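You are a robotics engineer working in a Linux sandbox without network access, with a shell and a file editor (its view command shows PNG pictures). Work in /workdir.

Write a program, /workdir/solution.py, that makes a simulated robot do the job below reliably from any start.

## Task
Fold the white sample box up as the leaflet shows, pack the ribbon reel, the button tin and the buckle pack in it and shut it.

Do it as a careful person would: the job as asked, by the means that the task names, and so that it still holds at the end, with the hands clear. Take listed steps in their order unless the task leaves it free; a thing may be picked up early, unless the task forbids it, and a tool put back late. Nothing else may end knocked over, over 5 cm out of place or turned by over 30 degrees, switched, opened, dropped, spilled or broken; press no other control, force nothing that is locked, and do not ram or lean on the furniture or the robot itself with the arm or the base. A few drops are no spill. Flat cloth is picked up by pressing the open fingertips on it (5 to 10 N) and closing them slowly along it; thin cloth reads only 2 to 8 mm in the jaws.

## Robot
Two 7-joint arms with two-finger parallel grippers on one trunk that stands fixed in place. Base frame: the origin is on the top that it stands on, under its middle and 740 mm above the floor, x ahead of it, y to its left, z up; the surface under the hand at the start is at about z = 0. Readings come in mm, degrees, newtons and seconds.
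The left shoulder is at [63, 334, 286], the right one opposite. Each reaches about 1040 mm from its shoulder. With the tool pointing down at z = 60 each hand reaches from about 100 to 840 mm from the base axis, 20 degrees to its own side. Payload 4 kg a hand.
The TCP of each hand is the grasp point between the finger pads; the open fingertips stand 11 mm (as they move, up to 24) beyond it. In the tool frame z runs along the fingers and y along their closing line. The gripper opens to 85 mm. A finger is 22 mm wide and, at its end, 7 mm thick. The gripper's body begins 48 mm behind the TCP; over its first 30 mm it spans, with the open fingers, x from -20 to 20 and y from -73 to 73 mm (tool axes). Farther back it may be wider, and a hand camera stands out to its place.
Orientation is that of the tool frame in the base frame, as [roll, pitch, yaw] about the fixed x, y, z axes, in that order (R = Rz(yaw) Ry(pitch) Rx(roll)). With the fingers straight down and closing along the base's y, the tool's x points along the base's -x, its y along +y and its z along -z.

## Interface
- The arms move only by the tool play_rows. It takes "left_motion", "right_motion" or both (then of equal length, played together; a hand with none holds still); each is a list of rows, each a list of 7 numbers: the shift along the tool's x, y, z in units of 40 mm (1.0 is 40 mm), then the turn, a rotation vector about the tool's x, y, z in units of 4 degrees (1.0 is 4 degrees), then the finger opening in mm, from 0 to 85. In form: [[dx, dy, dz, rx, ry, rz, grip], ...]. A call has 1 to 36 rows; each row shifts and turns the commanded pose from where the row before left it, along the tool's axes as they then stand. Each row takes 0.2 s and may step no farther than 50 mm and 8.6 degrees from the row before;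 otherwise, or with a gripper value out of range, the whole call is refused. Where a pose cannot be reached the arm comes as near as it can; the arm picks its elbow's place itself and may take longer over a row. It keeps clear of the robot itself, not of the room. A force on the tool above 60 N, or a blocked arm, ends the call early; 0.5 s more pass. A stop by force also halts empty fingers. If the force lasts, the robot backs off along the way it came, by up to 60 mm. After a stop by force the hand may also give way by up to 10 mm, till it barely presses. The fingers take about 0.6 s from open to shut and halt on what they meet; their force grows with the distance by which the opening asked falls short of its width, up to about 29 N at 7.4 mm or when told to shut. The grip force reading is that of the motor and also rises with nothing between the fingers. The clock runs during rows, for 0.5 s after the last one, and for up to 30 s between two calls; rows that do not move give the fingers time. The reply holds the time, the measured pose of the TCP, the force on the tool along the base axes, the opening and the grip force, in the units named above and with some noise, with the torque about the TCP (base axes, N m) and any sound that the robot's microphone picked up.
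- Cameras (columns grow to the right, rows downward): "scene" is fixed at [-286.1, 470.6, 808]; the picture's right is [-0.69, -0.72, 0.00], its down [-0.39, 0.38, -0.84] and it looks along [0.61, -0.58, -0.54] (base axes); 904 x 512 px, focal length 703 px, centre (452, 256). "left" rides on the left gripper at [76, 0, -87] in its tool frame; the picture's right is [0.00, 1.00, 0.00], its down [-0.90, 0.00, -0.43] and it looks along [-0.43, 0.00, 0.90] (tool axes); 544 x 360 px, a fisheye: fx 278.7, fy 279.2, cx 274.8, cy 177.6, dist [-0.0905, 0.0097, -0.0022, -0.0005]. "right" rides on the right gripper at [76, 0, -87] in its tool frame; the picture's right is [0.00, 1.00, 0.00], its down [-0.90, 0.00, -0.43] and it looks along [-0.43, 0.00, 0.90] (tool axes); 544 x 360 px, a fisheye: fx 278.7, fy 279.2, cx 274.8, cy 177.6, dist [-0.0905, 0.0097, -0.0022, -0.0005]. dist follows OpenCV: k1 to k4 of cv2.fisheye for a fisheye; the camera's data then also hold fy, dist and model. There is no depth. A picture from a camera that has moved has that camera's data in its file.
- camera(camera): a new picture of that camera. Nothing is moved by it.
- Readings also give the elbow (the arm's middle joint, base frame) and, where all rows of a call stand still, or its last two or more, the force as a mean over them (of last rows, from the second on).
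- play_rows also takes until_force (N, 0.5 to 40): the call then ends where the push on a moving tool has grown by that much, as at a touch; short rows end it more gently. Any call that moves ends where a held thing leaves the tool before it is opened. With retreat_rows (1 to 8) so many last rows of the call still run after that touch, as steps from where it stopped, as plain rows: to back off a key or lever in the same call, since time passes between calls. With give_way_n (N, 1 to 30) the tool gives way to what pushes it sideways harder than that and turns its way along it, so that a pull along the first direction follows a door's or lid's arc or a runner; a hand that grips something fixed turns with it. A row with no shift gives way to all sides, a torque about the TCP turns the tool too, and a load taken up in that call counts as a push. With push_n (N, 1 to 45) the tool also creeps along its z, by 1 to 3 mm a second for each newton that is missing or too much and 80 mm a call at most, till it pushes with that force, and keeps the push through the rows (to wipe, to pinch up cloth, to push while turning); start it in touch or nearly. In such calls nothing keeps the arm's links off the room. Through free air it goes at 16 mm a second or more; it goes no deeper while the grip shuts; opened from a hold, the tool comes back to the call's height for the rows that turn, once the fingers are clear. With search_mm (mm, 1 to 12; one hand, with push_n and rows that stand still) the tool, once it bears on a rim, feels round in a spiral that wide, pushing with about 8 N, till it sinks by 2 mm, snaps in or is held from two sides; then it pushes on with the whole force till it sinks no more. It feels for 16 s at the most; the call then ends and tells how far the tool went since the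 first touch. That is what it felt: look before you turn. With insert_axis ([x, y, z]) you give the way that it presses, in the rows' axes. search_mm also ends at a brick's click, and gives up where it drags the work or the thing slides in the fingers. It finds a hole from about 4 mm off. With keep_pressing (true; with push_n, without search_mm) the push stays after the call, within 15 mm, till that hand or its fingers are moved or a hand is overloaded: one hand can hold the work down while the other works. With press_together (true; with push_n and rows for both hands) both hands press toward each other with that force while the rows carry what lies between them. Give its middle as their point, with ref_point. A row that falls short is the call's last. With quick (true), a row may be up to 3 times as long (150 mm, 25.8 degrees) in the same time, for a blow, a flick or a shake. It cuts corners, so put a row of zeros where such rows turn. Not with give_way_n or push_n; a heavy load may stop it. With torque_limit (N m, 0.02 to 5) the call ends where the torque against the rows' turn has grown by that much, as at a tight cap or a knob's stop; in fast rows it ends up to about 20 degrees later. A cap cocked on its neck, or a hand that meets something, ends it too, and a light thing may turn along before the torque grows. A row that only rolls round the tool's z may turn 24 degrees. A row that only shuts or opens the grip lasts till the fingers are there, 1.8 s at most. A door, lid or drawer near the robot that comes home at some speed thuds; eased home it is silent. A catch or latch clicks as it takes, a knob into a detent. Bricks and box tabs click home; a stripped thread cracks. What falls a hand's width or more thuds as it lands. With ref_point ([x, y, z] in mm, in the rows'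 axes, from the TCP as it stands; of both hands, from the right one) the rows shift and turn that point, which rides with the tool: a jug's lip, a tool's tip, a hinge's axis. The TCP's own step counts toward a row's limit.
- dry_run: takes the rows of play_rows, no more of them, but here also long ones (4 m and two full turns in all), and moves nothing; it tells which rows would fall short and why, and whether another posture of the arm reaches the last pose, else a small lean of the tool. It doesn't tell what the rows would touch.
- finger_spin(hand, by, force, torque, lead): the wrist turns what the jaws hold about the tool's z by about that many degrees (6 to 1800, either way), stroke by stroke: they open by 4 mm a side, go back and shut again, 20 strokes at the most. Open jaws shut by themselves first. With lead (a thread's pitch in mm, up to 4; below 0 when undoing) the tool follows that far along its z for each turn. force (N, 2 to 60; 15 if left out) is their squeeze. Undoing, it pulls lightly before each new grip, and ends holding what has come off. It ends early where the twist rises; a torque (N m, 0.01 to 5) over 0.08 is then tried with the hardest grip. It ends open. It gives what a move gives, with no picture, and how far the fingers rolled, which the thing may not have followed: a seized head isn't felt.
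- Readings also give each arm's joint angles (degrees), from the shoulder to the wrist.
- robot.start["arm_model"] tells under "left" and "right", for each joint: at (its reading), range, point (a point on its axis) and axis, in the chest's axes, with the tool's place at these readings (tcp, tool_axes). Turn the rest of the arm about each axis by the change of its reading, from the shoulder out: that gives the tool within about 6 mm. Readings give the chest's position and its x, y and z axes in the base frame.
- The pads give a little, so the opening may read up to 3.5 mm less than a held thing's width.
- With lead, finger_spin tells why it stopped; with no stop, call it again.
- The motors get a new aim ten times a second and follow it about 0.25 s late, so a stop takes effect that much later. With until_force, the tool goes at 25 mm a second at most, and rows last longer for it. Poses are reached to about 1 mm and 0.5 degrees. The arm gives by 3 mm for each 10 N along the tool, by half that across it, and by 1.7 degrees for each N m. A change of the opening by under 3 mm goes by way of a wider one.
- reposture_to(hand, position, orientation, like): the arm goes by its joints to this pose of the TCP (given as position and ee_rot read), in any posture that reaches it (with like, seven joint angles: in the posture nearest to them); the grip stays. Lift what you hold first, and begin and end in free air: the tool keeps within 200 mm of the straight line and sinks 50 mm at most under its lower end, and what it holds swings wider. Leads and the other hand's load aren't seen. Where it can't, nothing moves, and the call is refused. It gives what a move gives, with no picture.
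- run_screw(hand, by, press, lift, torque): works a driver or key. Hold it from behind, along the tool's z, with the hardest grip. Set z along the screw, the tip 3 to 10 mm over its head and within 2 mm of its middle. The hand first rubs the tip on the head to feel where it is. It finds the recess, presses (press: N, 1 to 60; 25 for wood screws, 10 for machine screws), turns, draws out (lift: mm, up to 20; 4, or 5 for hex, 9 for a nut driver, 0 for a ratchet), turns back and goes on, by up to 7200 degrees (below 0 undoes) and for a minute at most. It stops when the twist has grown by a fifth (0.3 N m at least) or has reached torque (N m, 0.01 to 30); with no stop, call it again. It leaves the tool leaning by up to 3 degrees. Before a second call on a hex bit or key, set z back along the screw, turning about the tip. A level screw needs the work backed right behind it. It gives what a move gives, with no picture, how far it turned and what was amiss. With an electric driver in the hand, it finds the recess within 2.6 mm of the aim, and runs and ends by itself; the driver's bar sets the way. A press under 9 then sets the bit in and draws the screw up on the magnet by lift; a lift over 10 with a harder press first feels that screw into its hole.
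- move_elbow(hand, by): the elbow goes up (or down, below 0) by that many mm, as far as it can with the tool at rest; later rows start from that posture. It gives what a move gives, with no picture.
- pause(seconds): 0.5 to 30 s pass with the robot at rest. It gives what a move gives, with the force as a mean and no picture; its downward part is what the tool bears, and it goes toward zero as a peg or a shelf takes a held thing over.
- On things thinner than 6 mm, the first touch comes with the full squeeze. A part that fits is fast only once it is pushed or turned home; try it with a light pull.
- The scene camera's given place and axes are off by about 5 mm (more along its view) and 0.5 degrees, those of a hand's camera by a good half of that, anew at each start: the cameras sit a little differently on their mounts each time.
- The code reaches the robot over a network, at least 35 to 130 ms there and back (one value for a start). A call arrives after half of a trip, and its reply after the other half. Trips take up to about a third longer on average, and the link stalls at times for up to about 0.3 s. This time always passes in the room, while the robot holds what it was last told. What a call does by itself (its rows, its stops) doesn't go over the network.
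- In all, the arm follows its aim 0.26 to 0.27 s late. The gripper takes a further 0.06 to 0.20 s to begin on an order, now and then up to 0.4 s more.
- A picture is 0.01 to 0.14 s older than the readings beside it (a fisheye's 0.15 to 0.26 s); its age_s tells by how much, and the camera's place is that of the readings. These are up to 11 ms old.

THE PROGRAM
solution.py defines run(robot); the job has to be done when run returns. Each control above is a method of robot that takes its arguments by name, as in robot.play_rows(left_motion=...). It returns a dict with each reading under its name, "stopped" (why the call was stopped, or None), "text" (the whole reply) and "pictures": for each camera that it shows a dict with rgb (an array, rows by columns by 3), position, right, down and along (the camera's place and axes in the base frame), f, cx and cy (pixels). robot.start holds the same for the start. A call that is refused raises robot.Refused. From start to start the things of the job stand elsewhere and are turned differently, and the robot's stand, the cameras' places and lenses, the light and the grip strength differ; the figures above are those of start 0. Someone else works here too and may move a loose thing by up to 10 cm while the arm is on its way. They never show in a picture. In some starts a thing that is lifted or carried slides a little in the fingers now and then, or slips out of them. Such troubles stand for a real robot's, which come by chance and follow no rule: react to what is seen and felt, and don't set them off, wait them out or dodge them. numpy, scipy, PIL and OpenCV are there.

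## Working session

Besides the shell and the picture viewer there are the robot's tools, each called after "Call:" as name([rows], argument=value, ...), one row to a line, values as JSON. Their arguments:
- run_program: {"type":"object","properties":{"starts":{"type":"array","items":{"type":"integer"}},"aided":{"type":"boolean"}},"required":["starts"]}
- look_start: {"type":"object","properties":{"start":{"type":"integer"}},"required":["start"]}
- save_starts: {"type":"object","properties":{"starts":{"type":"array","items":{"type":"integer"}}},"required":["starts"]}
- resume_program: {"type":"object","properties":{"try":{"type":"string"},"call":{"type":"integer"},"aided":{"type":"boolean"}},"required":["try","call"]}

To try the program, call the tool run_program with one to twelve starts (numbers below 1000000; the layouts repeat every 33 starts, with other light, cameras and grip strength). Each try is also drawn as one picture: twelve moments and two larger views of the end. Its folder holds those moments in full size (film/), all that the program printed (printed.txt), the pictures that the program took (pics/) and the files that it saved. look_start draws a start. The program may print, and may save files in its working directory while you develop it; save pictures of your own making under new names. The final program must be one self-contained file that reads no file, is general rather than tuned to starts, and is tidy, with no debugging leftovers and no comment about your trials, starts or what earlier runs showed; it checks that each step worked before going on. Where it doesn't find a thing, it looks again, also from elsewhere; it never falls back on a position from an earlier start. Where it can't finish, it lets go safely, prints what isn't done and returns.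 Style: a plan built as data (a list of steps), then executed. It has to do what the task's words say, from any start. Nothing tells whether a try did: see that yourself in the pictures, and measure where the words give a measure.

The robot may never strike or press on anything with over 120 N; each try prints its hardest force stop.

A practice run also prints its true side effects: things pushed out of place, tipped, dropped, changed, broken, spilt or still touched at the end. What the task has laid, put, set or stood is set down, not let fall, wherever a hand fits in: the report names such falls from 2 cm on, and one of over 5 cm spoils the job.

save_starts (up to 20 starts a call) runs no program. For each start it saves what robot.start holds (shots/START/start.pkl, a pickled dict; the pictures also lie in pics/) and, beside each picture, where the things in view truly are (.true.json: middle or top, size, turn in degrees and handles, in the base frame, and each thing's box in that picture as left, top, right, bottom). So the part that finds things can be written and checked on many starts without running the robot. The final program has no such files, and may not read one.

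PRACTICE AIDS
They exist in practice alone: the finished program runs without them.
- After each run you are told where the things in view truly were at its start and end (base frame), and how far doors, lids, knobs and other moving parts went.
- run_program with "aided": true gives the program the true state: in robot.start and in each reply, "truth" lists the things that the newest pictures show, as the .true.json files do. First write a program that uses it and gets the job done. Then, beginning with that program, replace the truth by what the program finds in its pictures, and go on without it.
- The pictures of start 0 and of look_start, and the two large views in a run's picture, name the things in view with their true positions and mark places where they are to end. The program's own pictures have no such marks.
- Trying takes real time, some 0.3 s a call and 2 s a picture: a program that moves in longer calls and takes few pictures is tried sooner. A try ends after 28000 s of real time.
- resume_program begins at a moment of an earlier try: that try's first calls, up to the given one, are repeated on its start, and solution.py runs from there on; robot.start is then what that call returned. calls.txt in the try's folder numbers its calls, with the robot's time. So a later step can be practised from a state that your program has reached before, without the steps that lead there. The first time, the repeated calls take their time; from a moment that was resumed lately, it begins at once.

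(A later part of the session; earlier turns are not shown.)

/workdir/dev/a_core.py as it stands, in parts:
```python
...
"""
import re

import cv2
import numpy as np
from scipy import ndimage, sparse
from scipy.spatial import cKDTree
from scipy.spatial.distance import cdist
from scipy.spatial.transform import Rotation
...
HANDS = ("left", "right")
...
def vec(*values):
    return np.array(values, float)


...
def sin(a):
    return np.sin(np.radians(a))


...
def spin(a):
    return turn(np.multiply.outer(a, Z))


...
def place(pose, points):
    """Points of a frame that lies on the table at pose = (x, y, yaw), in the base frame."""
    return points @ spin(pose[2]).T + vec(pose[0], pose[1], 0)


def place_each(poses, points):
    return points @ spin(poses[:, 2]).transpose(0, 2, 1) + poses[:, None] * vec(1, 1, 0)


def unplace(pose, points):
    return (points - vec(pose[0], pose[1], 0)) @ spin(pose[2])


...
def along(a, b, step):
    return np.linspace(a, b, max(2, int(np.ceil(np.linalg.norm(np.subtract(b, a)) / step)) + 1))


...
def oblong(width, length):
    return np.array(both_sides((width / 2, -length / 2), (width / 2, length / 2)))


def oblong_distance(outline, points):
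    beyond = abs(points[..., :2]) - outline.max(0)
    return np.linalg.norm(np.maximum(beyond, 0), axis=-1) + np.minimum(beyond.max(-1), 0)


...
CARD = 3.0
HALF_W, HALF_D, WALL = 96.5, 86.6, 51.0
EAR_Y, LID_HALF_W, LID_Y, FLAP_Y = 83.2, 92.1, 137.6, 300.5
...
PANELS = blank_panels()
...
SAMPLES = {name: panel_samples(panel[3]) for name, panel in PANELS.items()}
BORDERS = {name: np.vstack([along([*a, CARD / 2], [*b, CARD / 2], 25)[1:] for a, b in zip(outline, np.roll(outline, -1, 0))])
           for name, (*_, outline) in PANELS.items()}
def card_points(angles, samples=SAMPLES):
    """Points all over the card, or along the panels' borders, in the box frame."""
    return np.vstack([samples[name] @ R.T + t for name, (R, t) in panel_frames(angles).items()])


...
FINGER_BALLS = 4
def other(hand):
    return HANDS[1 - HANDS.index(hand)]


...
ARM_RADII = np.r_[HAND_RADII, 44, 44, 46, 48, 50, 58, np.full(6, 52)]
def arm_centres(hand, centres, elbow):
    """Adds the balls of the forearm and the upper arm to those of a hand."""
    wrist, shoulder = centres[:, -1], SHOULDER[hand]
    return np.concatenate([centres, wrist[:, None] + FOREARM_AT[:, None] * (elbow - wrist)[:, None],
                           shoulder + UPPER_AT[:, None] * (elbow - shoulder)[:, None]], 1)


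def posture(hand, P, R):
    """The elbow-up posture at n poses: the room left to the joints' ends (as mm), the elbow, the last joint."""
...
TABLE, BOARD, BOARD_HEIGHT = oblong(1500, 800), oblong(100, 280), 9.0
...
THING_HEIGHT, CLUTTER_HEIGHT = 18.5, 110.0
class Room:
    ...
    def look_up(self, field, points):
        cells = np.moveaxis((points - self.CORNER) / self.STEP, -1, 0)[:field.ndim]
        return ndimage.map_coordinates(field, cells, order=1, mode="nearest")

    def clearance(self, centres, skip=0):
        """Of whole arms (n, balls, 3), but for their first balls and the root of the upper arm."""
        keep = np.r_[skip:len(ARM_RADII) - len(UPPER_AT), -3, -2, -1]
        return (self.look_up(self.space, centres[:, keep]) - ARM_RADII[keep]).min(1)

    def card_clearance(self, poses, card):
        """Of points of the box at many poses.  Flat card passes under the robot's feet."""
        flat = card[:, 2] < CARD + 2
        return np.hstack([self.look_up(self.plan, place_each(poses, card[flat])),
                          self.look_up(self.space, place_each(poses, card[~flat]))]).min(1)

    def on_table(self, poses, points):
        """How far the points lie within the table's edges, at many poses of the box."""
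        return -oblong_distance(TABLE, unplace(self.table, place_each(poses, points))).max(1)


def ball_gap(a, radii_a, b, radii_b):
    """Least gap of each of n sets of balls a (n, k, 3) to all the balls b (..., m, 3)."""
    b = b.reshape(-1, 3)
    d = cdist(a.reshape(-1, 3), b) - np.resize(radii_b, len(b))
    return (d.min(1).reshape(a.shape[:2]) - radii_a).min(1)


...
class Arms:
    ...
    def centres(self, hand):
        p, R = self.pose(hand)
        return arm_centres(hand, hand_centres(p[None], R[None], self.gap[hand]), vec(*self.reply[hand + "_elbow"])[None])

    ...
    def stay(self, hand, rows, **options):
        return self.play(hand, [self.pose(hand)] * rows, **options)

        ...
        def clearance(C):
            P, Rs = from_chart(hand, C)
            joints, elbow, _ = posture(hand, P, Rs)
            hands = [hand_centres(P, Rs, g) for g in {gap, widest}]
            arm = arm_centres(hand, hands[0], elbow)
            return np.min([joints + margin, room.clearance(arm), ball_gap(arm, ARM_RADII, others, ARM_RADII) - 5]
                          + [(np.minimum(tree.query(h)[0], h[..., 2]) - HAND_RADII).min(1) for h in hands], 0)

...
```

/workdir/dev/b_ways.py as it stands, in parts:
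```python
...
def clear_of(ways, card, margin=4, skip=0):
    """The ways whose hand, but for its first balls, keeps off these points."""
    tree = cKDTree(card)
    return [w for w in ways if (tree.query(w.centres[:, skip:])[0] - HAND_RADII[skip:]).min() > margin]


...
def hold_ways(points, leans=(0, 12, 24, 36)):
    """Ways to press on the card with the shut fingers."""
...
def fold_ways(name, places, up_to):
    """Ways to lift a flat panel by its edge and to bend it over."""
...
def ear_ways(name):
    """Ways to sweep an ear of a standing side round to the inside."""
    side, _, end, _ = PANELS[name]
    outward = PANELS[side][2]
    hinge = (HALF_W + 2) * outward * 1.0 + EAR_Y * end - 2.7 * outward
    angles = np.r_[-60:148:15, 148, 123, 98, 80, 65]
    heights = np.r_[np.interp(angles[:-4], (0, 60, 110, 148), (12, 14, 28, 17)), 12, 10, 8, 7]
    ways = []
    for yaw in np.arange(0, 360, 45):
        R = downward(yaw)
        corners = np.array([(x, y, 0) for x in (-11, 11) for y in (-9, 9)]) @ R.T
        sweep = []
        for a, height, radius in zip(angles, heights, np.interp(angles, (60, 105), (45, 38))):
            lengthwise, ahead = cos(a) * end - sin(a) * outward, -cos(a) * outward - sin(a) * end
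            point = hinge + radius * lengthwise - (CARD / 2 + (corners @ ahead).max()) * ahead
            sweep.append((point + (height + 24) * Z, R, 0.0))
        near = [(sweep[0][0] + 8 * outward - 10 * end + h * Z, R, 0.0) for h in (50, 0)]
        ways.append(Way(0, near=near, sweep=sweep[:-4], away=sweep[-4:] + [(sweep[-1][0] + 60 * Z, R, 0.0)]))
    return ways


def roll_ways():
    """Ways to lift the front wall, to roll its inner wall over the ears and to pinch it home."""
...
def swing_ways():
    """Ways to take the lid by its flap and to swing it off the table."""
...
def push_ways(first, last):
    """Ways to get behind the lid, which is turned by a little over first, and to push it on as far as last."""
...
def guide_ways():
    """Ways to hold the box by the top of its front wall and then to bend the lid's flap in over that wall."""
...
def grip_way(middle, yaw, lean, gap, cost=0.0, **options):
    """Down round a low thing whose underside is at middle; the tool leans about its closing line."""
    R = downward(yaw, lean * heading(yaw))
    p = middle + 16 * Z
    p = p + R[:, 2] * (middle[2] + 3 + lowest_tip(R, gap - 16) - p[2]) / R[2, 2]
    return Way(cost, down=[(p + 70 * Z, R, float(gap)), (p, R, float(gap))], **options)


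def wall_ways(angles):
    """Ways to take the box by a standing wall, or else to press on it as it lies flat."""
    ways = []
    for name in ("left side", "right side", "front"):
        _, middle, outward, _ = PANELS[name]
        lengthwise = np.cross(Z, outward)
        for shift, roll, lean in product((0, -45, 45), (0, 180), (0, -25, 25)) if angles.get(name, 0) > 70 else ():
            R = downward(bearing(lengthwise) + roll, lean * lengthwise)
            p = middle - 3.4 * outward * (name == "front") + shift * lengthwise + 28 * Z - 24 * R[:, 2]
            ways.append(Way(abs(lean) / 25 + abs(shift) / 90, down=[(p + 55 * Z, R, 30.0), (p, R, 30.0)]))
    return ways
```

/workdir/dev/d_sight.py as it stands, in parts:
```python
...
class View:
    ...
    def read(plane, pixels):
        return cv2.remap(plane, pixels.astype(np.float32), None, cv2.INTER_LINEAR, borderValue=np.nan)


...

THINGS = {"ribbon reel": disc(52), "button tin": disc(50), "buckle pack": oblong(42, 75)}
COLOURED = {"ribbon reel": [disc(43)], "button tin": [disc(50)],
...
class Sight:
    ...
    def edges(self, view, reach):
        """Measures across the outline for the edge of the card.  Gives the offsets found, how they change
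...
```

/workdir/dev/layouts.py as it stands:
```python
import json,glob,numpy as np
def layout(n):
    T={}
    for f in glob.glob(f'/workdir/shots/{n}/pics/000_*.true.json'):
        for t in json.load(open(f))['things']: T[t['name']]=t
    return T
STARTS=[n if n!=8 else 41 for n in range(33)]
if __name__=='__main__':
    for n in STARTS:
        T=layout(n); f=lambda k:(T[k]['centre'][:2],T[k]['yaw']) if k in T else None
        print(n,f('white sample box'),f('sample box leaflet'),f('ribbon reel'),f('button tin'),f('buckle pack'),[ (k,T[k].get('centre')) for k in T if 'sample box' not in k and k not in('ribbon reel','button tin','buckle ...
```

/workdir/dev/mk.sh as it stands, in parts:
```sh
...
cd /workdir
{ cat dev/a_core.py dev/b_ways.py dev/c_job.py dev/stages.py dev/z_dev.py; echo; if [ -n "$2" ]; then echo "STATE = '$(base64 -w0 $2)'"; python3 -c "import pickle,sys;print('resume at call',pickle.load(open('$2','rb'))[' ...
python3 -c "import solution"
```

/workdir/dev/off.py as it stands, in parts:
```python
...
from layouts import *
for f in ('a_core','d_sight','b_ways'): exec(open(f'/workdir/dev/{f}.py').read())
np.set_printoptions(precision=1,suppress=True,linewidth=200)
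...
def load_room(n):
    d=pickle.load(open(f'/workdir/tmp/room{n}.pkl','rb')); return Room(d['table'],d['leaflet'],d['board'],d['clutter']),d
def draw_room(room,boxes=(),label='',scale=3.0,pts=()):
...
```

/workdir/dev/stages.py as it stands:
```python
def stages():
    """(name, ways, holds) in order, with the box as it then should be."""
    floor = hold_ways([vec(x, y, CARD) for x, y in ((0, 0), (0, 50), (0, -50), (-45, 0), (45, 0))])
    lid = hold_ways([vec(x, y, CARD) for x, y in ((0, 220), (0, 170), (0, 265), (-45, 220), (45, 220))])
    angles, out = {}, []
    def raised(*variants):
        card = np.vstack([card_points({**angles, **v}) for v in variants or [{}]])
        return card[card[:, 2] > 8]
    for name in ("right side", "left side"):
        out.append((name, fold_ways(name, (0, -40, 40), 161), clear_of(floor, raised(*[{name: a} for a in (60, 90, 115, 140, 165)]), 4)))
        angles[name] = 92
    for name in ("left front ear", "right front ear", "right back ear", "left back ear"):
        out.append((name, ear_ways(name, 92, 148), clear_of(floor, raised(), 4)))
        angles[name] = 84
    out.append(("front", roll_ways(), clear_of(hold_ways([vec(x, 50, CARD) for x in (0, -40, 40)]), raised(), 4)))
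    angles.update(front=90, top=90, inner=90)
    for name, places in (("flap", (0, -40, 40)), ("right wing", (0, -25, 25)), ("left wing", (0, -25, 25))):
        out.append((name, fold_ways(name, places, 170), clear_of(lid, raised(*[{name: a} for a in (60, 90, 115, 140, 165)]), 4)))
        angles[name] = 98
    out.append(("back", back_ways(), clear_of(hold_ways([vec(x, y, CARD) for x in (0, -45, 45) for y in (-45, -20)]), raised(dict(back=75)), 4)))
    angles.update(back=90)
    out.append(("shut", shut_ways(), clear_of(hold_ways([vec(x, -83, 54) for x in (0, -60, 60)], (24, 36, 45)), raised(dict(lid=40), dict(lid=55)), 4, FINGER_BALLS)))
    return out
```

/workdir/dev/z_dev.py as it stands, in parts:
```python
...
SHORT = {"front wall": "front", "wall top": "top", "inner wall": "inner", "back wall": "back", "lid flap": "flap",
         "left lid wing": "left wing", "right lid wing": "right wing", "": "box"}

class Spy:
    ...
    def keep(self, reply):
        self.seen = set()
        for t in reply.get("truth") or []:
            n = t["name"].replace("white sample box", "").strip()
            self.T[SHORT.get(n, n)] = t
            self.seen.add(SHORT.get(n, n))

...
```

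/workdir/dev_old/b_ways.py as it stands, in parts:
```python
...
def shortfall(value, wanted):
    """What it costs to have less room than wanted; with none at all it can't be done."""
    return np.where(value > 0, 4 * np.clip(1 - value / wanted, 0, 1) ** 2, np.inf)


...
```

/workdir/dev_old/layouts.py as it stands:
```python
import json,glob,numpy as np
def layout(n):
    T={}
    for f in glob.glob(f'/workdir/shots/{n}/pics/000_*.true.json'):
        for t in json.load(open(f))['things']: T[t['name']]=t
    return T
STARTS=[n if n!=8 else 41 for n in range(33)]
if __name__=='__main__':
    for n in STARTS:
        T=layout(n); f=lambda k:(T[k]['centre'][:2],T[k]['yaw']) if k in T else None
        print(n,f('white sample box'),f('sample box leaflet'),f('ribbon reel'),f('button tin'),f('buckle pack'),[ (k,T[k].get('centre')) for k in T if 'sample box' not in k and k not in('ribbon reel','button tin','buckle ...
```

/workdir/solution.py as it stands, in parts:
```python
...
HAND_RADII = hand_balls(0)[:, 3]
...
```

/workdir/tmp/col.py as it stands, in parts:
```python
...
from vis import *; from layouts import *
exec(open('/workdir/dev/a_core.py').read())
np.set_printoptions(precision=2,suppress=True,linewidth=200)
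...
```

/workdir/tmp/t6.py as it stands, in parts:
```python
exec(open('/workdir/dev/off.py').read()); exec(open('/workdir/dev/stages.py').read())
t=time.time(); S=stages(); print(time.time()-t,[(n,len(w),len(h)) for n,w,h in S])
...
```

```bash
cd /workdir && python3 - <<'E'
p='dev/b_ways.py'; s=open(p).read()
s=s.replace("hinge = (HALF_W + 2) * outward * 1.0 + EAR_Y * end - 2.7 * outward","hinge = (HALF_W - 0.7) * outward + EAR_Y * end")
s=s.replace('"""Ways to take the box by a standing wall, or else to press on it as it lies flat."""','"""Ways to take the box by a standing wall."""')
open(p,'w').write(s)
p='dev/a_core.py'; s=open(p).read()
s=s.replace("import re\n","import re\nimport time\nfrom itertools import product\n")
s=s.replace("from scipy import ndimage, sparse\n","from scipy import ndimage, sparse\nfrom scipy.sparse.csgraph import dijkstra\n")
s=s.replace('''    def on_table(self, poses, points):
        """How far the points lie within the table's edges, at many poses of the box."""
        return -oblong_distance(TABLE, unplace(self.table, place_each(poses, points))).max(1)
''','''    def on_table(self, points):
        """How far the points lie within the table's edges."""
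        return -oblong_distance(TABLE, unplace(self.table, points))
''')
open(p,'w').write(s)
E
cat > dev/e_plan.py <<'E'


# ---------------------------------------------------------------- the plan

class Step:
    """What is done to which part, the ways for the working hand and for the one that holds the box down,
    the creases' angles on the way and the angles afterwards."""

    def __init__(self, stage, action, name, ways=(), holds=(), through=(), result=()):
        self.stage, self.action, self.name = stage, action, name
        self.ways, self.holds, self.through, self.result = ways, holds, through, dict(result)
        self.swept, self.troubles = np.zeros((0, 3)), 0

    def __str__(self):
        return f"{self.action.replace('_', ' ')}: {self.name}"


def raised(angles, variants=({},), samples=SAMPLES):
    """The card that stands off the table in any of some variants of the creases' angles."""
    card = np.vstack([card_points({**angles, **variant}, samples) for variant in variants])
    return card[card[:, 2] > 8]


def make_plan():
    """The steps in order.  Those of one stage may be taken in any order."""
    def holds(*points):
        return hold_ways([vec(x, y, CARD) for x, y in points])

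    def bending(name, *angles):
        return [{name: a} for a in angles]

    floor = holds((0, 0), (0, 50), (0, -50), (-45, 0), (45, 0))
    lid = holds((0, 220), (0, 170), (0, 265), (-45, 220), (45, 220))
    wall_top = guide_ways()
    ears = [name for name in PANELS if "ear" in name]
    standing = dict(back=90, lid=50, flap=63)
    plan = [
        *(Step(1, "fold", f"{s} side", fold_ways(f"{s} side", (0, -40, 40), 161), floor,
               bending(f"{s} side", 30, 60, 90, 115, 140, 165), {f"{s} side": 92, f"{s} front ear": -42, f"{s} back ear": -42})
          for s in HANDS),
        *(Step(2, "tuck_in", ear, ear_ways(ear), floor, bending(ear, -42, 0, 45, 90), {ear: 84}) for ear in ears),
        Step(3, "roll_and_lock", "front", roll_ways(), holds((0, 50), (-40, 50), (40, 50)),
             [dict(front=a, top=20, inner=25) for a in (0, 25, 50, 80)],
             dict.fromkeys(["front", "top", "inner", "left side", "right side", "left front ear", "right front ear"], 90)),
        *(Step(4, "fold", f"{s} wing", fold_ways(f"{s} wing", (0, -25, 25), 170), lid,
               bending(f"{s} wing", 30, 60, 90, 115, 140, 165), {f"{s} wing": 96}) for s in HANDS),
        Step(4, "fold", "flap", fold_ways("flap", (0, -40, 40), 150), lid, bending("flap", 30, 60, 90, 115, 140), {"flap": 84}),
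        Step(5, "swing_up", "lid", swing_ways(), holds(*product((0, -45, 45), (-45, -20))),
             [dict(back=0.45 * a, lid=0.6 * a, flap=90 - a) for a in (15, 30, 45, 60)], dict(back=11, lid=8, flap=52)),
        Step(6, "stand_up", "back", push_ways(20, 122), wall_top,
             [dict(back=b, lid=l) for b, l in ((30, 15), (52, 19), (75, 25), (90, 32))], dict(back=52, lid=19, flap=63)),
        *(Step(7 + i, "pack", name) for i, name in enumerate(THINGS)),
        Step(10, "shut", "lid", push_ways(50, 181), wall_top, [dict(back=75, lid=25), standing],
             dict.fromkeys(["back", "lid", "flap", "left wing", "right wing", "left back ear", "right back ear"], 90)),
    ]
    for step in plan:
        angles = {name: a for s in plan if s.stage <= step.stage and s is not step for name, a in s.result.items()}
        if step.through:
            step.swept = raised(angles, step.through, BORDERS)
            step.holds = clear_of(step.holds, raised(angles, step.through), 4, FINGER_BALLS * (step.holds is wall_top))
    return plan


# ---------------------------------------------------------------- choosing hands, ways and the box's place

def shortfall(value, wanted):
    """What it costs to have less room than wanted; with none at all it can't be done."""
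    return np.where(value > 0, 4 * np.clip(1 - value / wanted, 0, 1) ** 2, np.inf)


def rate(hand, ways, pose, room, skip=0):
    """For a hand and the ways' frame at pose: (cost, way, balls of the arm) of those that can be done, best first."""
    ways = [way for way in ways if hand in way.hands]
    if not ways:
        return []
    sizes = np.array([len(way.P) for way in ways])
    joints, elbow, _ = posture(hand, place(pose, np.vstack([w.P for w in ways])), spin(pose[2]) @ np.vstack([w.R for w in ways]))
    cost = vec(*[w.cost for w in ways]) + shortfall(np.minimum.reduceat(joints, sizes.cumsum() - sizes), 30)
    live = np.isfinite(cost)
    if not live.any():
        return []
    ways, elbow, sizes = [w for w, ok in zip(ways, live) if ok], elbow[live.repeat(sizes)], sizes[live]
    balls = arm_centres(hand, place(pose, np.vstack([w.centres for w in ways])), elbow)
    footing = np.where(balls[:, :2, 2] < 16, room.on_table(balls[:, :2]) + 5, np.inf).min(1)
    margins = np.minimum(room.clearance(balls, skip), footing) - 10
    cost = cost[live] + shortfall(np.minimum.reduceat(margins, sizes.cumsum() - sizes), 30)
    rated = zip(cost, ways, np.split(balls, sizes.cumsum()[:-1]))
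    return sorted((entry for entry in rated if np.isfinite(entry[0])), key=lambda entry: entry[0])


def choose(step, pose, room, held=None, roughly=False):
    """The cheapest (cost, working hand, way, hold) for a step; held = (hand, hold) costs less, as it is there."""
    best = (np.inf, None, None, None)
    if (room.look_up(room.space, place(pose, step.swept)) < 4).any():
        return best
    for hand in HANDS:
        strokes = rate(hand, step.ways, pose, room)[:4 if roughly else None]
        if not strokes or strokes[0][0] >= best[0]:
            continue
        if not step.holds:
            best = (strokes[0][0], hand, strokes[0][1], None)
            continue
        holds = rate(other(hand), step.holds[::len(step.holds) // 90 + 1 if roughly else 1], pose, room)
        if held and held[0] != hand and held[1] in step.holds:
            holds += [(-3, hold, balls) for _, hold, balls in rate(held[0], [held[1]], pose, room)]
        hold_costs, hold_balls = vec(*[h[0] for h in holds]), np.array([h[2][-1] for h in holds])
        for cost, way, balls in strokes:
            hopeful = np.flatnonzero(cost + hold_costs < best[0])
            for some in np.array_split(hopeful, len(hopeful) // 20 + 1):
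                some = some[cost + hold_costs[some] < best[0]]
                if len(some):
                    total = cost + hold_costs[some] + shortfall(ball_gap(hold_balls[some], ARM_RADII, balls, ARM_RADII) - 20, 30)
                    if total.min() < best[0]:
                        best = (total.min(), hand, way, holds[some[total.argmin()]][1])
    return best


def worth(steps, pose, room):
    """What is gained by doing, with the box at pose, as many of the next steps as can be done there."""
    gain, stage = 0.0, np.inf
    for step in steps:
        if step.stage > stage:
            break
        cost = choose(step, pose, room, roughly=True)[0]
        if cost < GAIN:
            gain += GAIN - cost
        else:
            stage = step.stage
    return gain


GAIN = 10.0
GRID_STEP, GRID_CELLS = vec(20, 20, 5), np.array([26, 26, 36])
BORNE = np.c_[np.vstack([oblong(150, 130), [(0, 150)]]), np.zeros(5)]


def slides(pose, angles, room, turning):
    """The poses that the box can be slid to, the effort of each and the index of the pose before it."""
    cells = GRID_CELLS * (1, 1, turning)
    shape = 2 * cells + 1
    poses = pose + (np.indices(shape).reshape(3, -1).T - cells) * GRID_STEP
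    start = len(poses) // 2
    card = np.unique(np.round(card_points(angles, BORDERS) / 3) * 3, axis=0)
    margin = room.on_table(place_each(poses, BORNE)).min(1)
    for some in np.array_split(np.r_[start, np.flatnonzero(margin > 0)], 40):
        margin[some] = np.minimum(margin[some], room.card_clearance(poses[some], card))
    away = np.linalg.norm((poses - pose) / GRID_STEP, axis=1)
    free = margin > np.minimum(8, margin[start] - 3 + 2 * away)
    effort = 1 + 4 * np.clip(1 - margin / 35, 0, 2) ** 2
    index = np.pad(np.where(free, np.arange(len(poses)), -1).reshape(shape), 1, constant_values=-1)
    graph = sparse.csr_matrix((len(poses), len(poses)))
    for move in list(product((-1, 0, 1), repeat=3))[:13]:
        a, b = index.ravel(), np.roll(index, move, (0, 1, 2)).ravel()
        a, b = a[(a >= 0) & (b >= 0)], b[(a >= 0) & (b >= 0)]
        graph += sparse.csr_matrix(((effort[a] + effort[b]) / 2 * np.linalg.norm(move), (a, b)), graph.shape)
    return poses, *dijkstra(graph, directed=False, indices=start, return_predecessors=True)


def best_slide(steps, pose, angles, room, random):
    """The path to the best place for the next steps, with the grips to slide the box by; or None to stay."""
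    grips = wall_ways(angles)
    poses, effort, before = slides(pose, angles, room, bool(grips))
    within = np.flatnonzero(np.isfinite(effort))
    tree, values = cKDTree(poses[within] / GRID_STEP), {}

    def weigh(nodes):
        for node in set(nodes) - set(values):
            values[node] = worth(steps if grips else steps[:2], poses[node], room) - 4 - effort[node] / (25 if grips else 3)

    def best_nodes(count):
        return sorted(values, key=values.get, reverse=True)[:count]

    for _ in range(4):
        weigh(random.choice(within, 300))
        if max(values.values()) > 0:
            break
    for spread in (4, 3, 2, 1.5, 1):
        around = poses[best_nodes(5)].repeat(7, 0) / GRID_STEP
        weigh(within[tree.query(around + spread * random.normal(size=around.shape))[1]])
    staying = worth(steps, pose, room)
    for node in best_nodes(25):
        if values[node] <= staying and staying > 0 or values[node] + 4 + effort[node] / 25 <= 0:
            break
        path = [node]
        while before[path[-1]] >= 0:
            path.append(before[path[-1]])
        path = poses[path[::-1]]
        path[1:-1] = (path[:-2] + 2 * path[1:-1] + path[2:]) / 4
        legs = cut_up(path, grips or hold_ways([vec(x, y, CARD) for x, y in product((0, -40, 40), (70, 30, 0))], (0, 12)), angles, room)
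        if legs:
            return legs
    return None


def cut_up(path, grips, angles, room):
    """Cuts a path of the box into legs (hand, grip, poses of the box), each as long as one grip lasts."""
    grips = clear_of(grips, card_points(angles), 3, 6)
    costs = {}
    for hand, grip in product(HANDS, grips):
        P, R = place_each(path, grip.P[-1:])[:, 0], spin(path[:, 2]) @ grip.R[-1]
        joints, elbow, _ = posture(hand, P, R)
        margin = room.clearance(arm_centres(hand, place_each(path, grip.centres[-1]), elbow)) - 10
        costs[hand, grip] = grip.cost + shortfall(joints - 8, 30) + shortfall(margin, 30)
    legs, at = [], 0
    while at < len(path) - 1:
        def gain(key):
            worst = np.maximum.accumulate(costs[key][at:])
            gains = np.arange(len(worst)) + 5 * (np.arange(len(worst)) == len(worst) - 1) - 2 * worst
            return gains[1:].max(), at + 1 + gains[1:].argmax()
        key = max(costs, key=gain)
        value, end = gain(key)
        if not np.isfinite(value):
            return None
        legs.append((*key, path[at:end + 1]))
        at = end
    return legs


SLOTS = {"ribbon reel": vec(-45, 30, CARD), "button tin": vec(45, 30, CARD), "buckle pack": vec(0, -27, CARD)}


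def carry_ways(name, thing, base, around, card, room):
    """Ways to set a thing down in the box, each with a way to pick it up, in its own frame, at the same lean.
    around are points of the base frame and card points of the box frame to keep clear of."""
    half = THINGS[name].max(0)
    round_ = len(THINGS[name]) > 4
    ways = []
    for hand, lean, across in product(HANDS, (0, -18, 18, -34, 34), (0,) if round_ else (0, 1)):
        gap = min(2 * half[across] + 24, 85)
        yaws = np.arange(0, 360, 15) if round_ else vec(90, 270) + 90 * across
        picks = [grip_way(base * Z, yaw, lean, gap, abs(lean) / 12 + 2.5 * across) for yaw in yaws]
        for cost, pick, _ in rate(hand, clear_of(picks, unplace(thing, around), 2), thing, room, 6)[:1]:
            ways += [grip_way(SLOTS[name], yaw, lean, 2 * half[across] + 8, cost + abs(sin(yaw)) * round_, hands=[hand], pick=pick)
                     for yaw in (np.arange(0, 360, 45) if round_ else vec(0, 180) + 90 * across)]
    return clear_of(ways, card, 2)


def thing_points(name, pose, base):
    outline = THINGS[name]
    rim = np.vstack([along([*a, 0], [*b, 0], 6) for a, b in zip(outline, np.roll(outline, -1, 0))])
    return place(pose, np.vstack([rim + (base + h) * Z for h in (6, THING_HEIGHT)]))
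E
sed -i "s/for f in ('a_core','d_sight','b_ways')/for f in ('a_core','d_sight','b_ways','e_plan')/" dev/off.py
cat > tmp/t7.py <<'E'
exec(open('/workdir/dev/off.py').read())
t=time.time(); PLAN=make_plan(); print('plan',time.time()-t,[(s.name,len(s.ways),len(s.holds)) for s in PLAN])
def simulate(n,room,d,draw=True):
    t0=time.time(); pose=d['box'].copy(); angles={}; todo=list(PLAN); rnd=np.random.default_rng(0); log=[]; boxes=[(pose,(0,0,0))]; pts=[]
    final={k:a for s in PLAN if s.stage<7 for k,a in s.result.items()}
    names=list(THINGS)
    for s in todo:
        if s.action=='pack':
            i=names.index(s.name)
            around=np.vstack([vec(0,0,-999)]+[thing_points(k,d['things'][k],9) for k in names[i+1:]])
            card=np.vstack([raised(final)]+[thing_points(k,vec(*SLOTS[k][:2],90),3) for k in names[:i]])
            s.ways=carry_ways(s.name,d['things'][s.name],9,around,card,room)
    fresh=True
    while todo:
        stage=[s for s in todo if s.stage==todo[0].stage]
        costs=[choose(s,pose,room)[0] for s in stage]; k=int(np.argmin(costs))
        walls=bool(wall_ways(angles))
        first=walls and fresh
        if costs[k]>(5 if walls else 8) or (first and worth(todo,pose,room)<len(todo)*(GAIN-3)):
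            fresh=not walls
            legs=best_slide(todo,pose,angles,room,rnd)
            if legs:
                pose=legs[-1][2][-1]+rnd.normal(size=3)*vec(2,2,0.7); boxes.append((pose,[(255,0,0),(0,160,0),(0,0,255),(200,0,200),(0,150,200)][(len(boxes)-1)%5])); log.append('>>'+''.join(h[0].upper()+str(len(p)) for h,g,p in legs))
                pts+=[(p,boxes[-1][1]) for *_,P in legs for p in P]
                costs=[choose(s,pose,room)[0] for s in stage]; k=int(np.argmin(costs))
            if not np.isfinite(costs[k]): log.append('STUCK '+str(stage[k])); break
        fresh=fresh and not walls
        log.append(''.join(w[0] for w in stage[k].name.split())+f'{costs[k]:.0f}'); angles.update(stage[k].result); todo.remove(stage[k])
    print(n,f'{time.time()-t0:.0f}s',' '.join(log),flush=True)
    return draw_room(room,boxes,str(n),pts=pts)
if __name__=='__main__':
    for n in map(int,sys.argv[1:]):
        room,d=load_room(n); cv2.imwrite(f'tmp/plan{n}.png',simulate(n,room,d))
E
export OMP_NUM_THREADS=1 OPENBLAS_NUM_THREADS=1; (timeout 550 python3 tmp/t7.py 0 1 2 3 5 9 > tmp/o1.txt 2>&1 &  timeout 550 python3 tmp/t7.py 10 14 16 17 22 31 > tmp/o2.txt 2>&1; wait); cat tmp/o1.txt; tail -n +2 tmp/o2.txt
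```

```text
plan 1.7063722610473633 [('left side', 6, 948), ('right side', 6, 947), ('left front ear', 8, 1109), ('left back ear', 8, 1109), ('right front ear', 8, 1109), ('right back ear', 8, 1109), ('front', 6, 495), ('left wing', 6, 938), ('right wing', 6, 940), ('flap', 6, 937), ('lid', 18, 913), ('back', 18, 63), ('ribbon reel', 0, 0), ('button tin', 0, 0), ('buckle pack', 0, 0), ('lid', 18, 36)]
0 26s rs1 >>R35 ls1 lfe1 lbe1 rfe1 rbe1 f1 lw1 f2 rw2 l0 b0 rr2 bt2 bp3 l0
1 25s rs1 >>R28 ls2 lfe1 rbe1 lbe1 rfe1 f1 lw1 f1 rw1 l0 b0 rr2 bt2 bp4 l0
2 18s >>L3 ls1 >>R8 rs2 rbe1 rfe1 lfe3 >>R30 lbe1 >>L2 f5 rw2 f2 lw3 l1 b0 rr2 bt2 >>L15 bp3 l0
3 9s ls2 >>L3 rs1 rfe1 lbe1 lfe1 >>L35 rbe3 f1 lw1 rw2 >>L10 f2 l0 b0 rr2 bt0 bp3 l0
5 12s rs1 >>L6 ls1 lbe1 rfe1 lfe1 >>L28 rbe1 f1 lw2 f2 rw2 l0 b0 rr2 bt0 bp3 l0
9 9s >>L13L3R6 rs1 ls2 rbe1 lbe2 >>R36 rfe1 lfe2 f1 f1 rw3 >>R49 lw1 l1 b0 rr0 bt2 bp3 l1
10 17s >>R3 rs2 >>R3R7L14 ls1 lfe1 rbe1 rfe1 >>L21 lbe1 f1 rw1 >>R33L14 lw1 f5 l0 b0 rr3 bt2 bp4 l4
14 19s rs4 >>L17 ls4 rbe1 rfe2 lfe4 >>L19 lbe1 f7 rw4 >>R33 lw2 f3 l1 b2 rr2 bt0 bp3 l3
16 11s rs5 >>R9 ls1 rbe1 lfe1 rfe1 >>L36 lbe1 f5 f2 rw2 lw3 l1 b0 rr0 bt2 >>L23 bp3 l0
17 37s rs2 >>R16 ls1 lbe1 rfe1 rbe1 lfe1 f1 f1 lw2 >>L8 rw1 l0 b0 rr0 bt0 bp3 l0
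22 13s >>R5 ls1 >>R28 rs1 rbe1 lfe1 rfe2 >>R25 lbe5 f1 rw2 f4 >>L5 lw1 l0 b0 rr0 bt0 STUCK pack: buckle pack
31 4s >>R3 rs3 >>R4R3R2R2R2L16 STUCK fold: left side
```

```bash
cd /workdir && cat > tmp/ps.py <<'E'
import sys,cv2,numpy as np
t=[cv2.imread(f'/workdir/tmp/plan{n}.png') for n in sys.argv[1:]]
while len(t)%3: t.append(t[0]*0)
cv2.imwrite('/workdir/tmp/col.png',np.vstack([np.hstack(t[i:i+3]) for i in range(0,len(t),3)]))
E
python3 tmp/ps.py 0 1 2 3 5 9 10 14 16 17 22 31; python3 - <<'E'
import sys; sys.path.insert(0,'/workdir/dev')
from layouts import *
for n in STARTS:
    T=layout(n); out=[]
    for k in ('ribbon reel','button tin','buckle pack'):
        if k in T:
            c=np.array(T[k]['centre'][:2]); d=min(np.linalg.norm(c-[60,s*330]) for s in (1,-1)); out.append(f"{d:.0f}")
        else: out.append('?')
    print(n%33,*out,end=' | ')
E
```

```text
0 789 713 627 | 1 714 716 731 | 2 248 201 185 | 3 562 604 662 | 4 627 649 686 | 5 556 568 597 | 6 600 631 679 | 7 682 674 678 | 8 552 561 589 | 9 247 207 200 | 10 269 238 237 | 11 294 217 141 | 12 657 688 736 | 13 247 200 185 | 14 226 278 354 | 15 598 610 637 | 16 274 217 183 | 17 513 429 332 | 18 163 208 283 | 19 186 173 206 | 20 591 581 585 | 21 708 665 624 | 22 337 279 236 | 23 236 179 151 | 24 717 681 651 | 25 691 634 575 | 26 634 609 593 | 27 881 804 716 | 28 754 699 643 | 29 669 708 763 | 30 213 154 130 | 31 414 329 232 | 32 756 703 651 | 
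```

View /workdir/tmp/col.png

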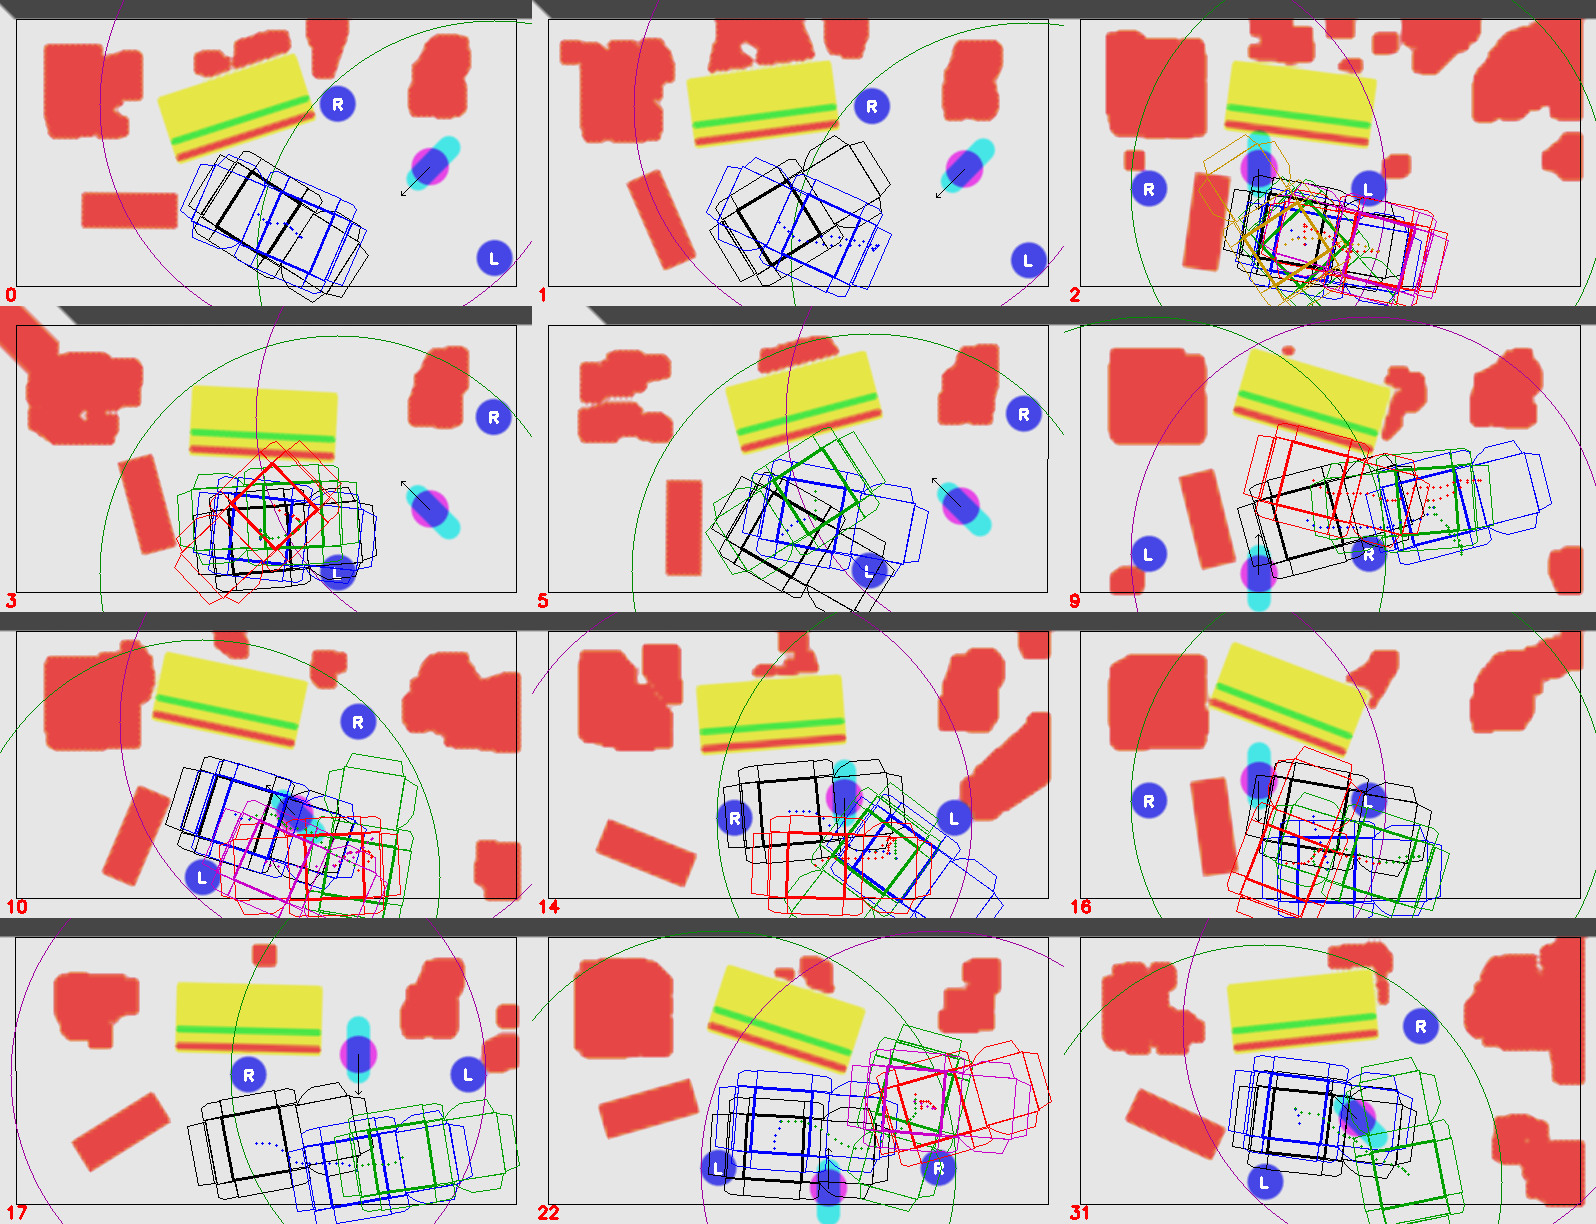

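```bash
cd /workdir && python3 - <<'E'
p='dev/e_plan.py'; s=open(p).read()
s=s.replace('''            step.swept = raised(angles, step.through, BORDERS)
''','''            states = np.array([card_points({**angles, **variant}, BORDERS) for variant in step.through])
            step.swept = states[(np.ptp(states, axis=0).max(1) > 5) & (states[..., 2] > 8)]
''')
s=s.replace('''def raised(angles, variants=({},), samples=SAMPLES):''','''def raised(angles, variants=({},)):''').replace("card_points({**angles, **variant}, samples) for","card_points({**angles, **variant}) for")
a=s.index("def worth("); b=s.index("GAIN = 10.0")
s=s[:a]+'''def worth(steps, pose, room):
    """What is gained with the box at pose: by the next steps that can be done there, and a little by later ones."""
    gain, last_stage = 0.0, np.inf
    for step in steps:
        if step.stage > last_stage and gain == 0:
            break
        cost = choose(step, pose, room, roughly=True)[0]
        gain += max(GAIN - cost, 0) * (1 if step.stage <= last_stage else 0.3)
        if cost >= GAIN:
            last_stage = min(last_stage, step.stage)
    return gain


'''+s[b:]
s=s.replace('''    card = np.unique(np.round(card_points(angles, BORDERS) / 3) * 3, axis=0)
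''','''    card = np.vstack([np.unique(np.round(card_points(angles, BORDERS) / 3) * 3, axis=0), np.c_[oblong(70, 70), [10] * 4]])
''')
a=s.index("def best_slide("); b=s.index("def cut_up(")
s=s[:a]+'''def best_slide(steps, pose, angles, room, random):
    """The legs by which to slide the box to the best place for the next steps; or None, if it is best left.
    With no wall to take it by, it is dragged just so far that one can be put up."""
    grips = wall_ways(angles)
    poses, effort, before = slides(pose, angles, room, bool(grips))
    within = np.flatnonzero(np.isfinite(effort))
    tree, values = cKDTree(poses[within] / GRID_STEP), {}

    def value(at, bother):
        gain = worth(steps, at, room) if grips else max(worth([step], at, room) for step in steps[:2])
        return gain - bother if gain > 0 else -np.inf

    def weigh(nodes):
        values.update({n: value(poses[n], 4 + effort[n] / 12 if grips else 1 + effort[n] / 3) for n in set(nodes) - set(values)})

    def best_nodes(count):
        return sorted(values, key=values.get, reverse=True)[:count]

    likely = 1 / (effort[within] + 10)
    for _ in range(4):
        weigh(random.choice(within, 300, p=likely / likely.sum()))
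        if np.isfinite(max(values.values())):
            break
    for spread in (4, 3, 2, 1.5, 1):
        around = poses[best_nodes(5)].repeat(7, 0) / GRID_STEP
        weigh(within[tree.query(around + spread * random.normal(size=around.shape))[1]])
    staying = value(pose, 0)
    grips = grips or hold_ways([vec(x, y, CARD) for x, y in product((0, -40, 40), (70, 30, 0))], (0, 12))
    for node in best_nodes(25):
        path = [node]
        while before[path[-1]] >= 0:
            path.append(before[path[-1]])
        path = poses[path[::-1]]
        path[1:-1] = (path[:-2] + 2 * path[1:-1] + path[2:]) / 4
        legs = values[node] > staying and cut_up(path, grips, angles, room)
        if legs:
            return legs
    return None


'''+s[b:]
open(p,'w').write(s)
p='tmp/t7.py'; s=open(p).read()
s=s.replace("if not np.isfinite(costs[k]): log.append('STUCK '+str(stage[k])); break","if not np.isfinite(costs[k]):\n                if legs and len(log)<40: continue\n                log.append('STUCK '+str(stage[k])+str(len(stage[k].ways))); break")
open(p,'w').write(s)
E
cat > tmp/pl.sh <<'E'
#!/bin/bash
cd /workdir; export OMP_NUM_THREADS=1 OPENBLAS_NUM_THREADS=1
printf "%s\n" "$@" | timeout 570 xargs -P2 -n3 python3 tmp/t7.py 2>&1 | grep -v "^plan" | sort -n
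E
chmod +x tmp/pl.sh; tmp/pl.sh 0 1 2 3 5 9 10 14 16 17 22 31
```

```text
0 44s rs1 >>R10 ls1 lfe1 rbe1 rfe1 lbe1 f1 rw2 lw2 f2 l0 b1 rr3 bt2 bp3 l1
1 37s rs1 >>L31 ls1 lfe1 lbe1 rbe1 rfe2 f1 lw1 rw1 f1 l0 b0 rr2 bt2 bp4 l0
2 21s rs3 >>L6 ls1 rbe1 lfe1 rfe1 >>R34L5 lbe2 f4 f1 rw1 >>L4 lw2 l1 b0 rr2 bt2 bp8 l1
3 18s ls2 >>L4 rs1 rfe1 lbe2 >>L17 rbe1 lfe1 >>L19 f1 lw1 rw2 f3 l0 b0 rr2 bt0 bp5 l0
5 23s rs1 >>L6 ls1 lbe1 rfe1 lfe3 >>L29 rbe1 f1 f1 rw1 lw2 l0 b0 rr2 bt0 bp3 l0
9 11s ls2 >>L19 rs2 rbe1 lbe2 >>R37R3 lfe1 rfe2 f1 f1 rw4 >>R50 lw2 l0 b0 rr0 bt2 bp3 l1
10 19s >>R3 rs2 >>L18 ls1 rfe1 lbe1 rbe1 >>R32 lfe2 f3 f5 >>R31 lw2 rw3 l1 b2 rr0 bt2 bp4 l4
14 34s rs4 >>L9 ls2 rbe1 >>L3 rfe1 >>R40L5 lfe3 lbe5 f4 lw3 rw5 >>R12 f2 l1 b1 rr2 bt0 bp3 l1
16 21s rs5 >>R9 ls1 rbe1 lfe1 rfe1 >>L31L18 lbe1 >>L3 f5 rw1 f2 lw5 l1 b0 rr1 bt2 >>L13 bp3 l1
17 50s rs2 >>R16 ls1 lbe1 rfe1 rbe1 lfe1 f1 f1 lw2 >>L9 rw1 l0 b0 rr0 bt0 bp3 l0
22 18s ls5 >>R25 rs4 rfe1 lbe4 lfe4 >>L29 rbe1 f1 lw1 f2 rw3 l0 b1 rr0 bt0 STUCK pack: buckle pack0
31 19s >>R2 rs1 >>R6R2R2L5L10 ls1 lfe1 rfe1 rbe3 >>L18 lbe1 f1 rw1 >>R9L6 f2 lw3 l2 >>L12 b0 rr4 bt4 bp4 l0
```

```bash
cd /workdir && cat > tmp/q.py <<'E'
exec(open('/workdir/dev/off.py').read())
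room,d=load_room(22); th=d['things']['buckle pack']; print(th)
for hand in HANDS:
  for lean in (0,-18,18,-34,34):
    for yaw in (0,90,180,270):
        w=grip_way(9*Z,yaw,lean,70); P=place(th,w.P); j,e,roll=posture(hand,P,spin(th[2])@w.R)
        b=arm_centres(hand,place(th,w.centres),e); keep=np.r_[6:len(ARM_RADII)-6,-3,-2,-1]
        c=(room.look_up(room.space,b[:,keep])-ARM_RADII[keep]).min(0)
        if j.min()>-30: print(hand,lean,yaw,j,roll,c.min().round(),keep[c.argmin()])
E
python3 tmp/q.py
```

```text
[260. 453.  16.]
left 0 0 [20.4 -4.7] [-15.6 -15.6] 38.0 7
left 0 90 [20.4 -4.7] [74.4 74.4] 38.0 6
left 0 180 [ 8.4 -4.7] [164.4 164.4] 38.0 6
left 0 270 [20.4 -4.7] [-105.6 -105.6] 38.0 7
left -18 90 [  9.3 -13. ] [128.  160.7] 38.0 6
left -18 180 [-3.3 -5.6] [172.2 173.7] 38.0 6
left -18 270 [40.1 21.8] [-143.3 -155.5] 38.0 6
left 18 0 [103.7  87.7] [-7.8 -6.3] 8.0 16
left 18 90 [54.2 35.4] [36.7 24.5] 38.0 7
left 18 270 [  9.3 -13. ] [-52.  -19.3] 38.0 7
left -34 90 [ 19.3 -12.3] [157.1 178.2] 32.0 6
left -34 180 [-7.  -8.6] [174.7 175.7] 20.0 15
left -34 270 [17.  5.] [-158.7 -166.7] 32.0 7
left 34 0 [147.9 164.7] [-5.3 -4.3] -11.0 16
left 34 90 [94.3 85.8] [21.3 13.3] 22.0 16
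left 34 270 [19.4  8.5] [-22.9  -1.8] 32.0 7
right -18 90 [-11.4  -3.9] [34.6 36.6] 38.0 6
right 18 270 [-11.4  -3.9] [-145.4 -143.4] 38.0 7
right -34 0 [-15.9 -12. ] [-71.4 -75.9] -61.0 23
right -34 90 [58.3 62.6] [53.6 58.4] 32.0 6
right 34 180 [-15.9 -12. ] [108.6 104.1] -61.0 23
right 34 270 [58.3 62.6] [-126.4 -121.6] 32.0 7
```

```bash
cd /workdir && cat > tmp/q.py <<'E'
exec(open('/workdir/dev/off.py').read())
PLAN=make_plan(); final={k:a for s in PLAN if s.stage<7 for k,a in s.result.items()}; card=raised(final)
def cl(w,pts): 
    d=(cKDTree(pts).query(w.centres)[0]-HAND_RADII).min(0); return f"{d.min():.0f}({d.argmin()})"
for a,b,c in ((45,30,-27),(52,30,-18),(52,22,-25),(54,-28,22),(50,-22,32)):
    print('slots',a,b,c)
    S={"ribbon reel": vec(-a, b, CARD), "button tin": vec(a, b, CARD), "buckle pack": vec(0, c, CARD)}
    th=np.vstack([thing_points(k,vec(*S[k][:2],90),3) for k in list(S)[:2]])
    for lean in (0,-18,18,-34,34):
        print(' ',lean,'reel',*[cl(grip_way(S['ribbon reel'],y,lean,60),card) for y in (0,45,90,135,180,225,270,315)],' pack',*[cl(grip_way(S['buckle pack'],y,lean,g),card)+'/'+cl(grip_way(S['buckle pack'],y,lean,g),th) for y,g in ((0,50),(90,83),(270,83))])
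E
python3 tmp/q.py
```

```text
slots 45 30 -27
  0 reel 3(5) 5(5) -5(5) -2(16) 3(4) 5(4) -5(4) 5(4)  pack -1(4)/17(1) 27(4)/20(1) 27(4)/20(0)
  -18 reel 0(5) -3(5) -5(5) 14(5) 8(4) 2(4) -5(4) -4(15)  pack -0(4)/15(3) 23(4)/22(1) 27(4)/19(0)
  18 reel 8(5) -7(13) -19(16) -15(12) 0(4) -3(4) -5(4) 14(4)  pack -0(4)/16(3) 27(5)/19(1) 23(5)/22(0)
  -34 reel -2(9) -10(5) -6(5) 20(1) 11(4) -23(20) -24(20) -19(14)  pack -1(4)/11(3) 7(7)/24(1) -16(21)/13(2)
  34 reel -2(16) -23(20) -24(20) -19(14) -2(8) -10(4) -6(4) 1(16)  pack -1(4)/12(3) -16(21)/13(3) 7(6)/24(0)
slots 52 30 -18
  0 reel 1(5) -1(5) -9(5) -1(5) 1(4) -1(4) -9(4) -1(4)  pack 8(4)/19(1) 27(5)/12(1) 27(4)/12(0)
  -18 reel -1(9) -9(5) -9(5) 8(5) 5(4) 2(4) -9(4) -8(4)  pack 8(4)/17(3) 27(5)/13(1) 27(4)/10(0)
  18 reel 5(5) -6(13) -17(16) -8(5) -1(8) -9(4) -9(4) 8(4)  pack 8(4)/18(3) 21(16)/10(1) 27(4)/13(0)
  -34 reel -3(5) -11(5) -11(5) 13(1) 8(4) -23(20) -25(20) -16(14)  pack 5(6)/12(3) 12(10)/16(1) -19(21)/8(2)
  34 reel 2(16) -23(20) -25(20) -16(14) -3(4) -11(4) -11(4) 1(16)  pack 5(6)/13(3) -19(21)/8(3) 12(10)/16(0)
slots 52 22 -25
  0 reel 8(5) -1(5) -11(5) -1(5) 8(4) -1(4) -11(4) -1(4)  pack 1(4)/19(1) 27(4)/11(1) 27(4)/11(0)
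  -18 reel 6(9) -7(5) -10(5) 8(5) 12(4) 7(8) -11(4) -9(4)  pack 1(4)/17(3) 25(7)/12(1) 27(4)/9(0)
  18 reel 12(5) 1(13) -16(16) -9(5) 6(8) -7(4) -10(4) 8(4)  pack 1(4)/17(3) 27(4)/9(1) 25(6)/12(0)
  -34 reel 2(7) -14(5) -13(5) 13(1) 14(4) -15(20) -30(20) -13(4)  pack 1(4)/11(3) 8(7)/15(1) -17(21)/7(0)
  34 reel 2(16) -18(13) -30(20) -13(5) 2(6) -14(4) -13(4) -4(16)  pack 1(4)/12(3) -17(21)/7(1) 8(6)/15(0)
slots 54 -28 22
  0 reel -6(4) -3(5) -11(5) -3(5) -6(5) -3(4) -11(4) -3(4)  pack 34(1)/22(0) 19(16)/14(1) 27(4)/14(0)
  -18 reel -6(4) -9(5) -9(5) -2(5) -5(5) 6(4) -10(4) -10(4)  pack 26(5)/19(2) 27(4)/13(1) 11(20)/16(0)
  18 reel -5(4) 6(5) -10(5) -10(5) -6(5) -9(4) -9(4) -2(4)  pack 26(5)/20(2) -15(16)/16(1) 20(16)/13(0)
  -34 reel -7(4) -11(5) -12(5) -11(5) -7(5) 11(0) -13(21) -10(4)  pack 16(7)/14(2) 13(15)/9(3) -33(20)/18(0)
  34 reel -7(4) 11(1) -17(13) -10(5) -7(5) -11(4) -12(4) -11(4)  pack 15(16)/15(2) -33(20)/18(1) -1(16)/9(2)
slots 50 -22 32
  0 reel -0(4) 1(5) -10(5) 1(5) -0(5) 1(4) -10(4) 1(4)  pack 24(1)/20(0) 9(16)/18(1) 27(4)/18(0)
  -18 reel 0(4) -7(5) -10(5) 3(5) -0(5) 10(4) -9(4) -6(4)  pack 20(5)/17(2) 27(4)/16(1) 2(20)/19(0)
  18 reel -0(4) 10(5) -9(5) -6(5) 0(5) -7(4) -10(4) 3(4)  pack 20(5)/18(2) -17(16)/19(1) 20(16)/16(0)
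  -34 reel -1(4) -14(5) -12(5) -5(5) -1(5) 15(0) -15(21) -15(4)  pack 11(7)/13(2) 16(15)/11(3) -27(20)/21(0)
  34 reel -1(4) 6(16) -15(21) -15(5) -1(5) -14(4) -12(4) -5(4)  pack 11(7)/13(2) -27(20)/21(1) -9(16)/11(2)
```

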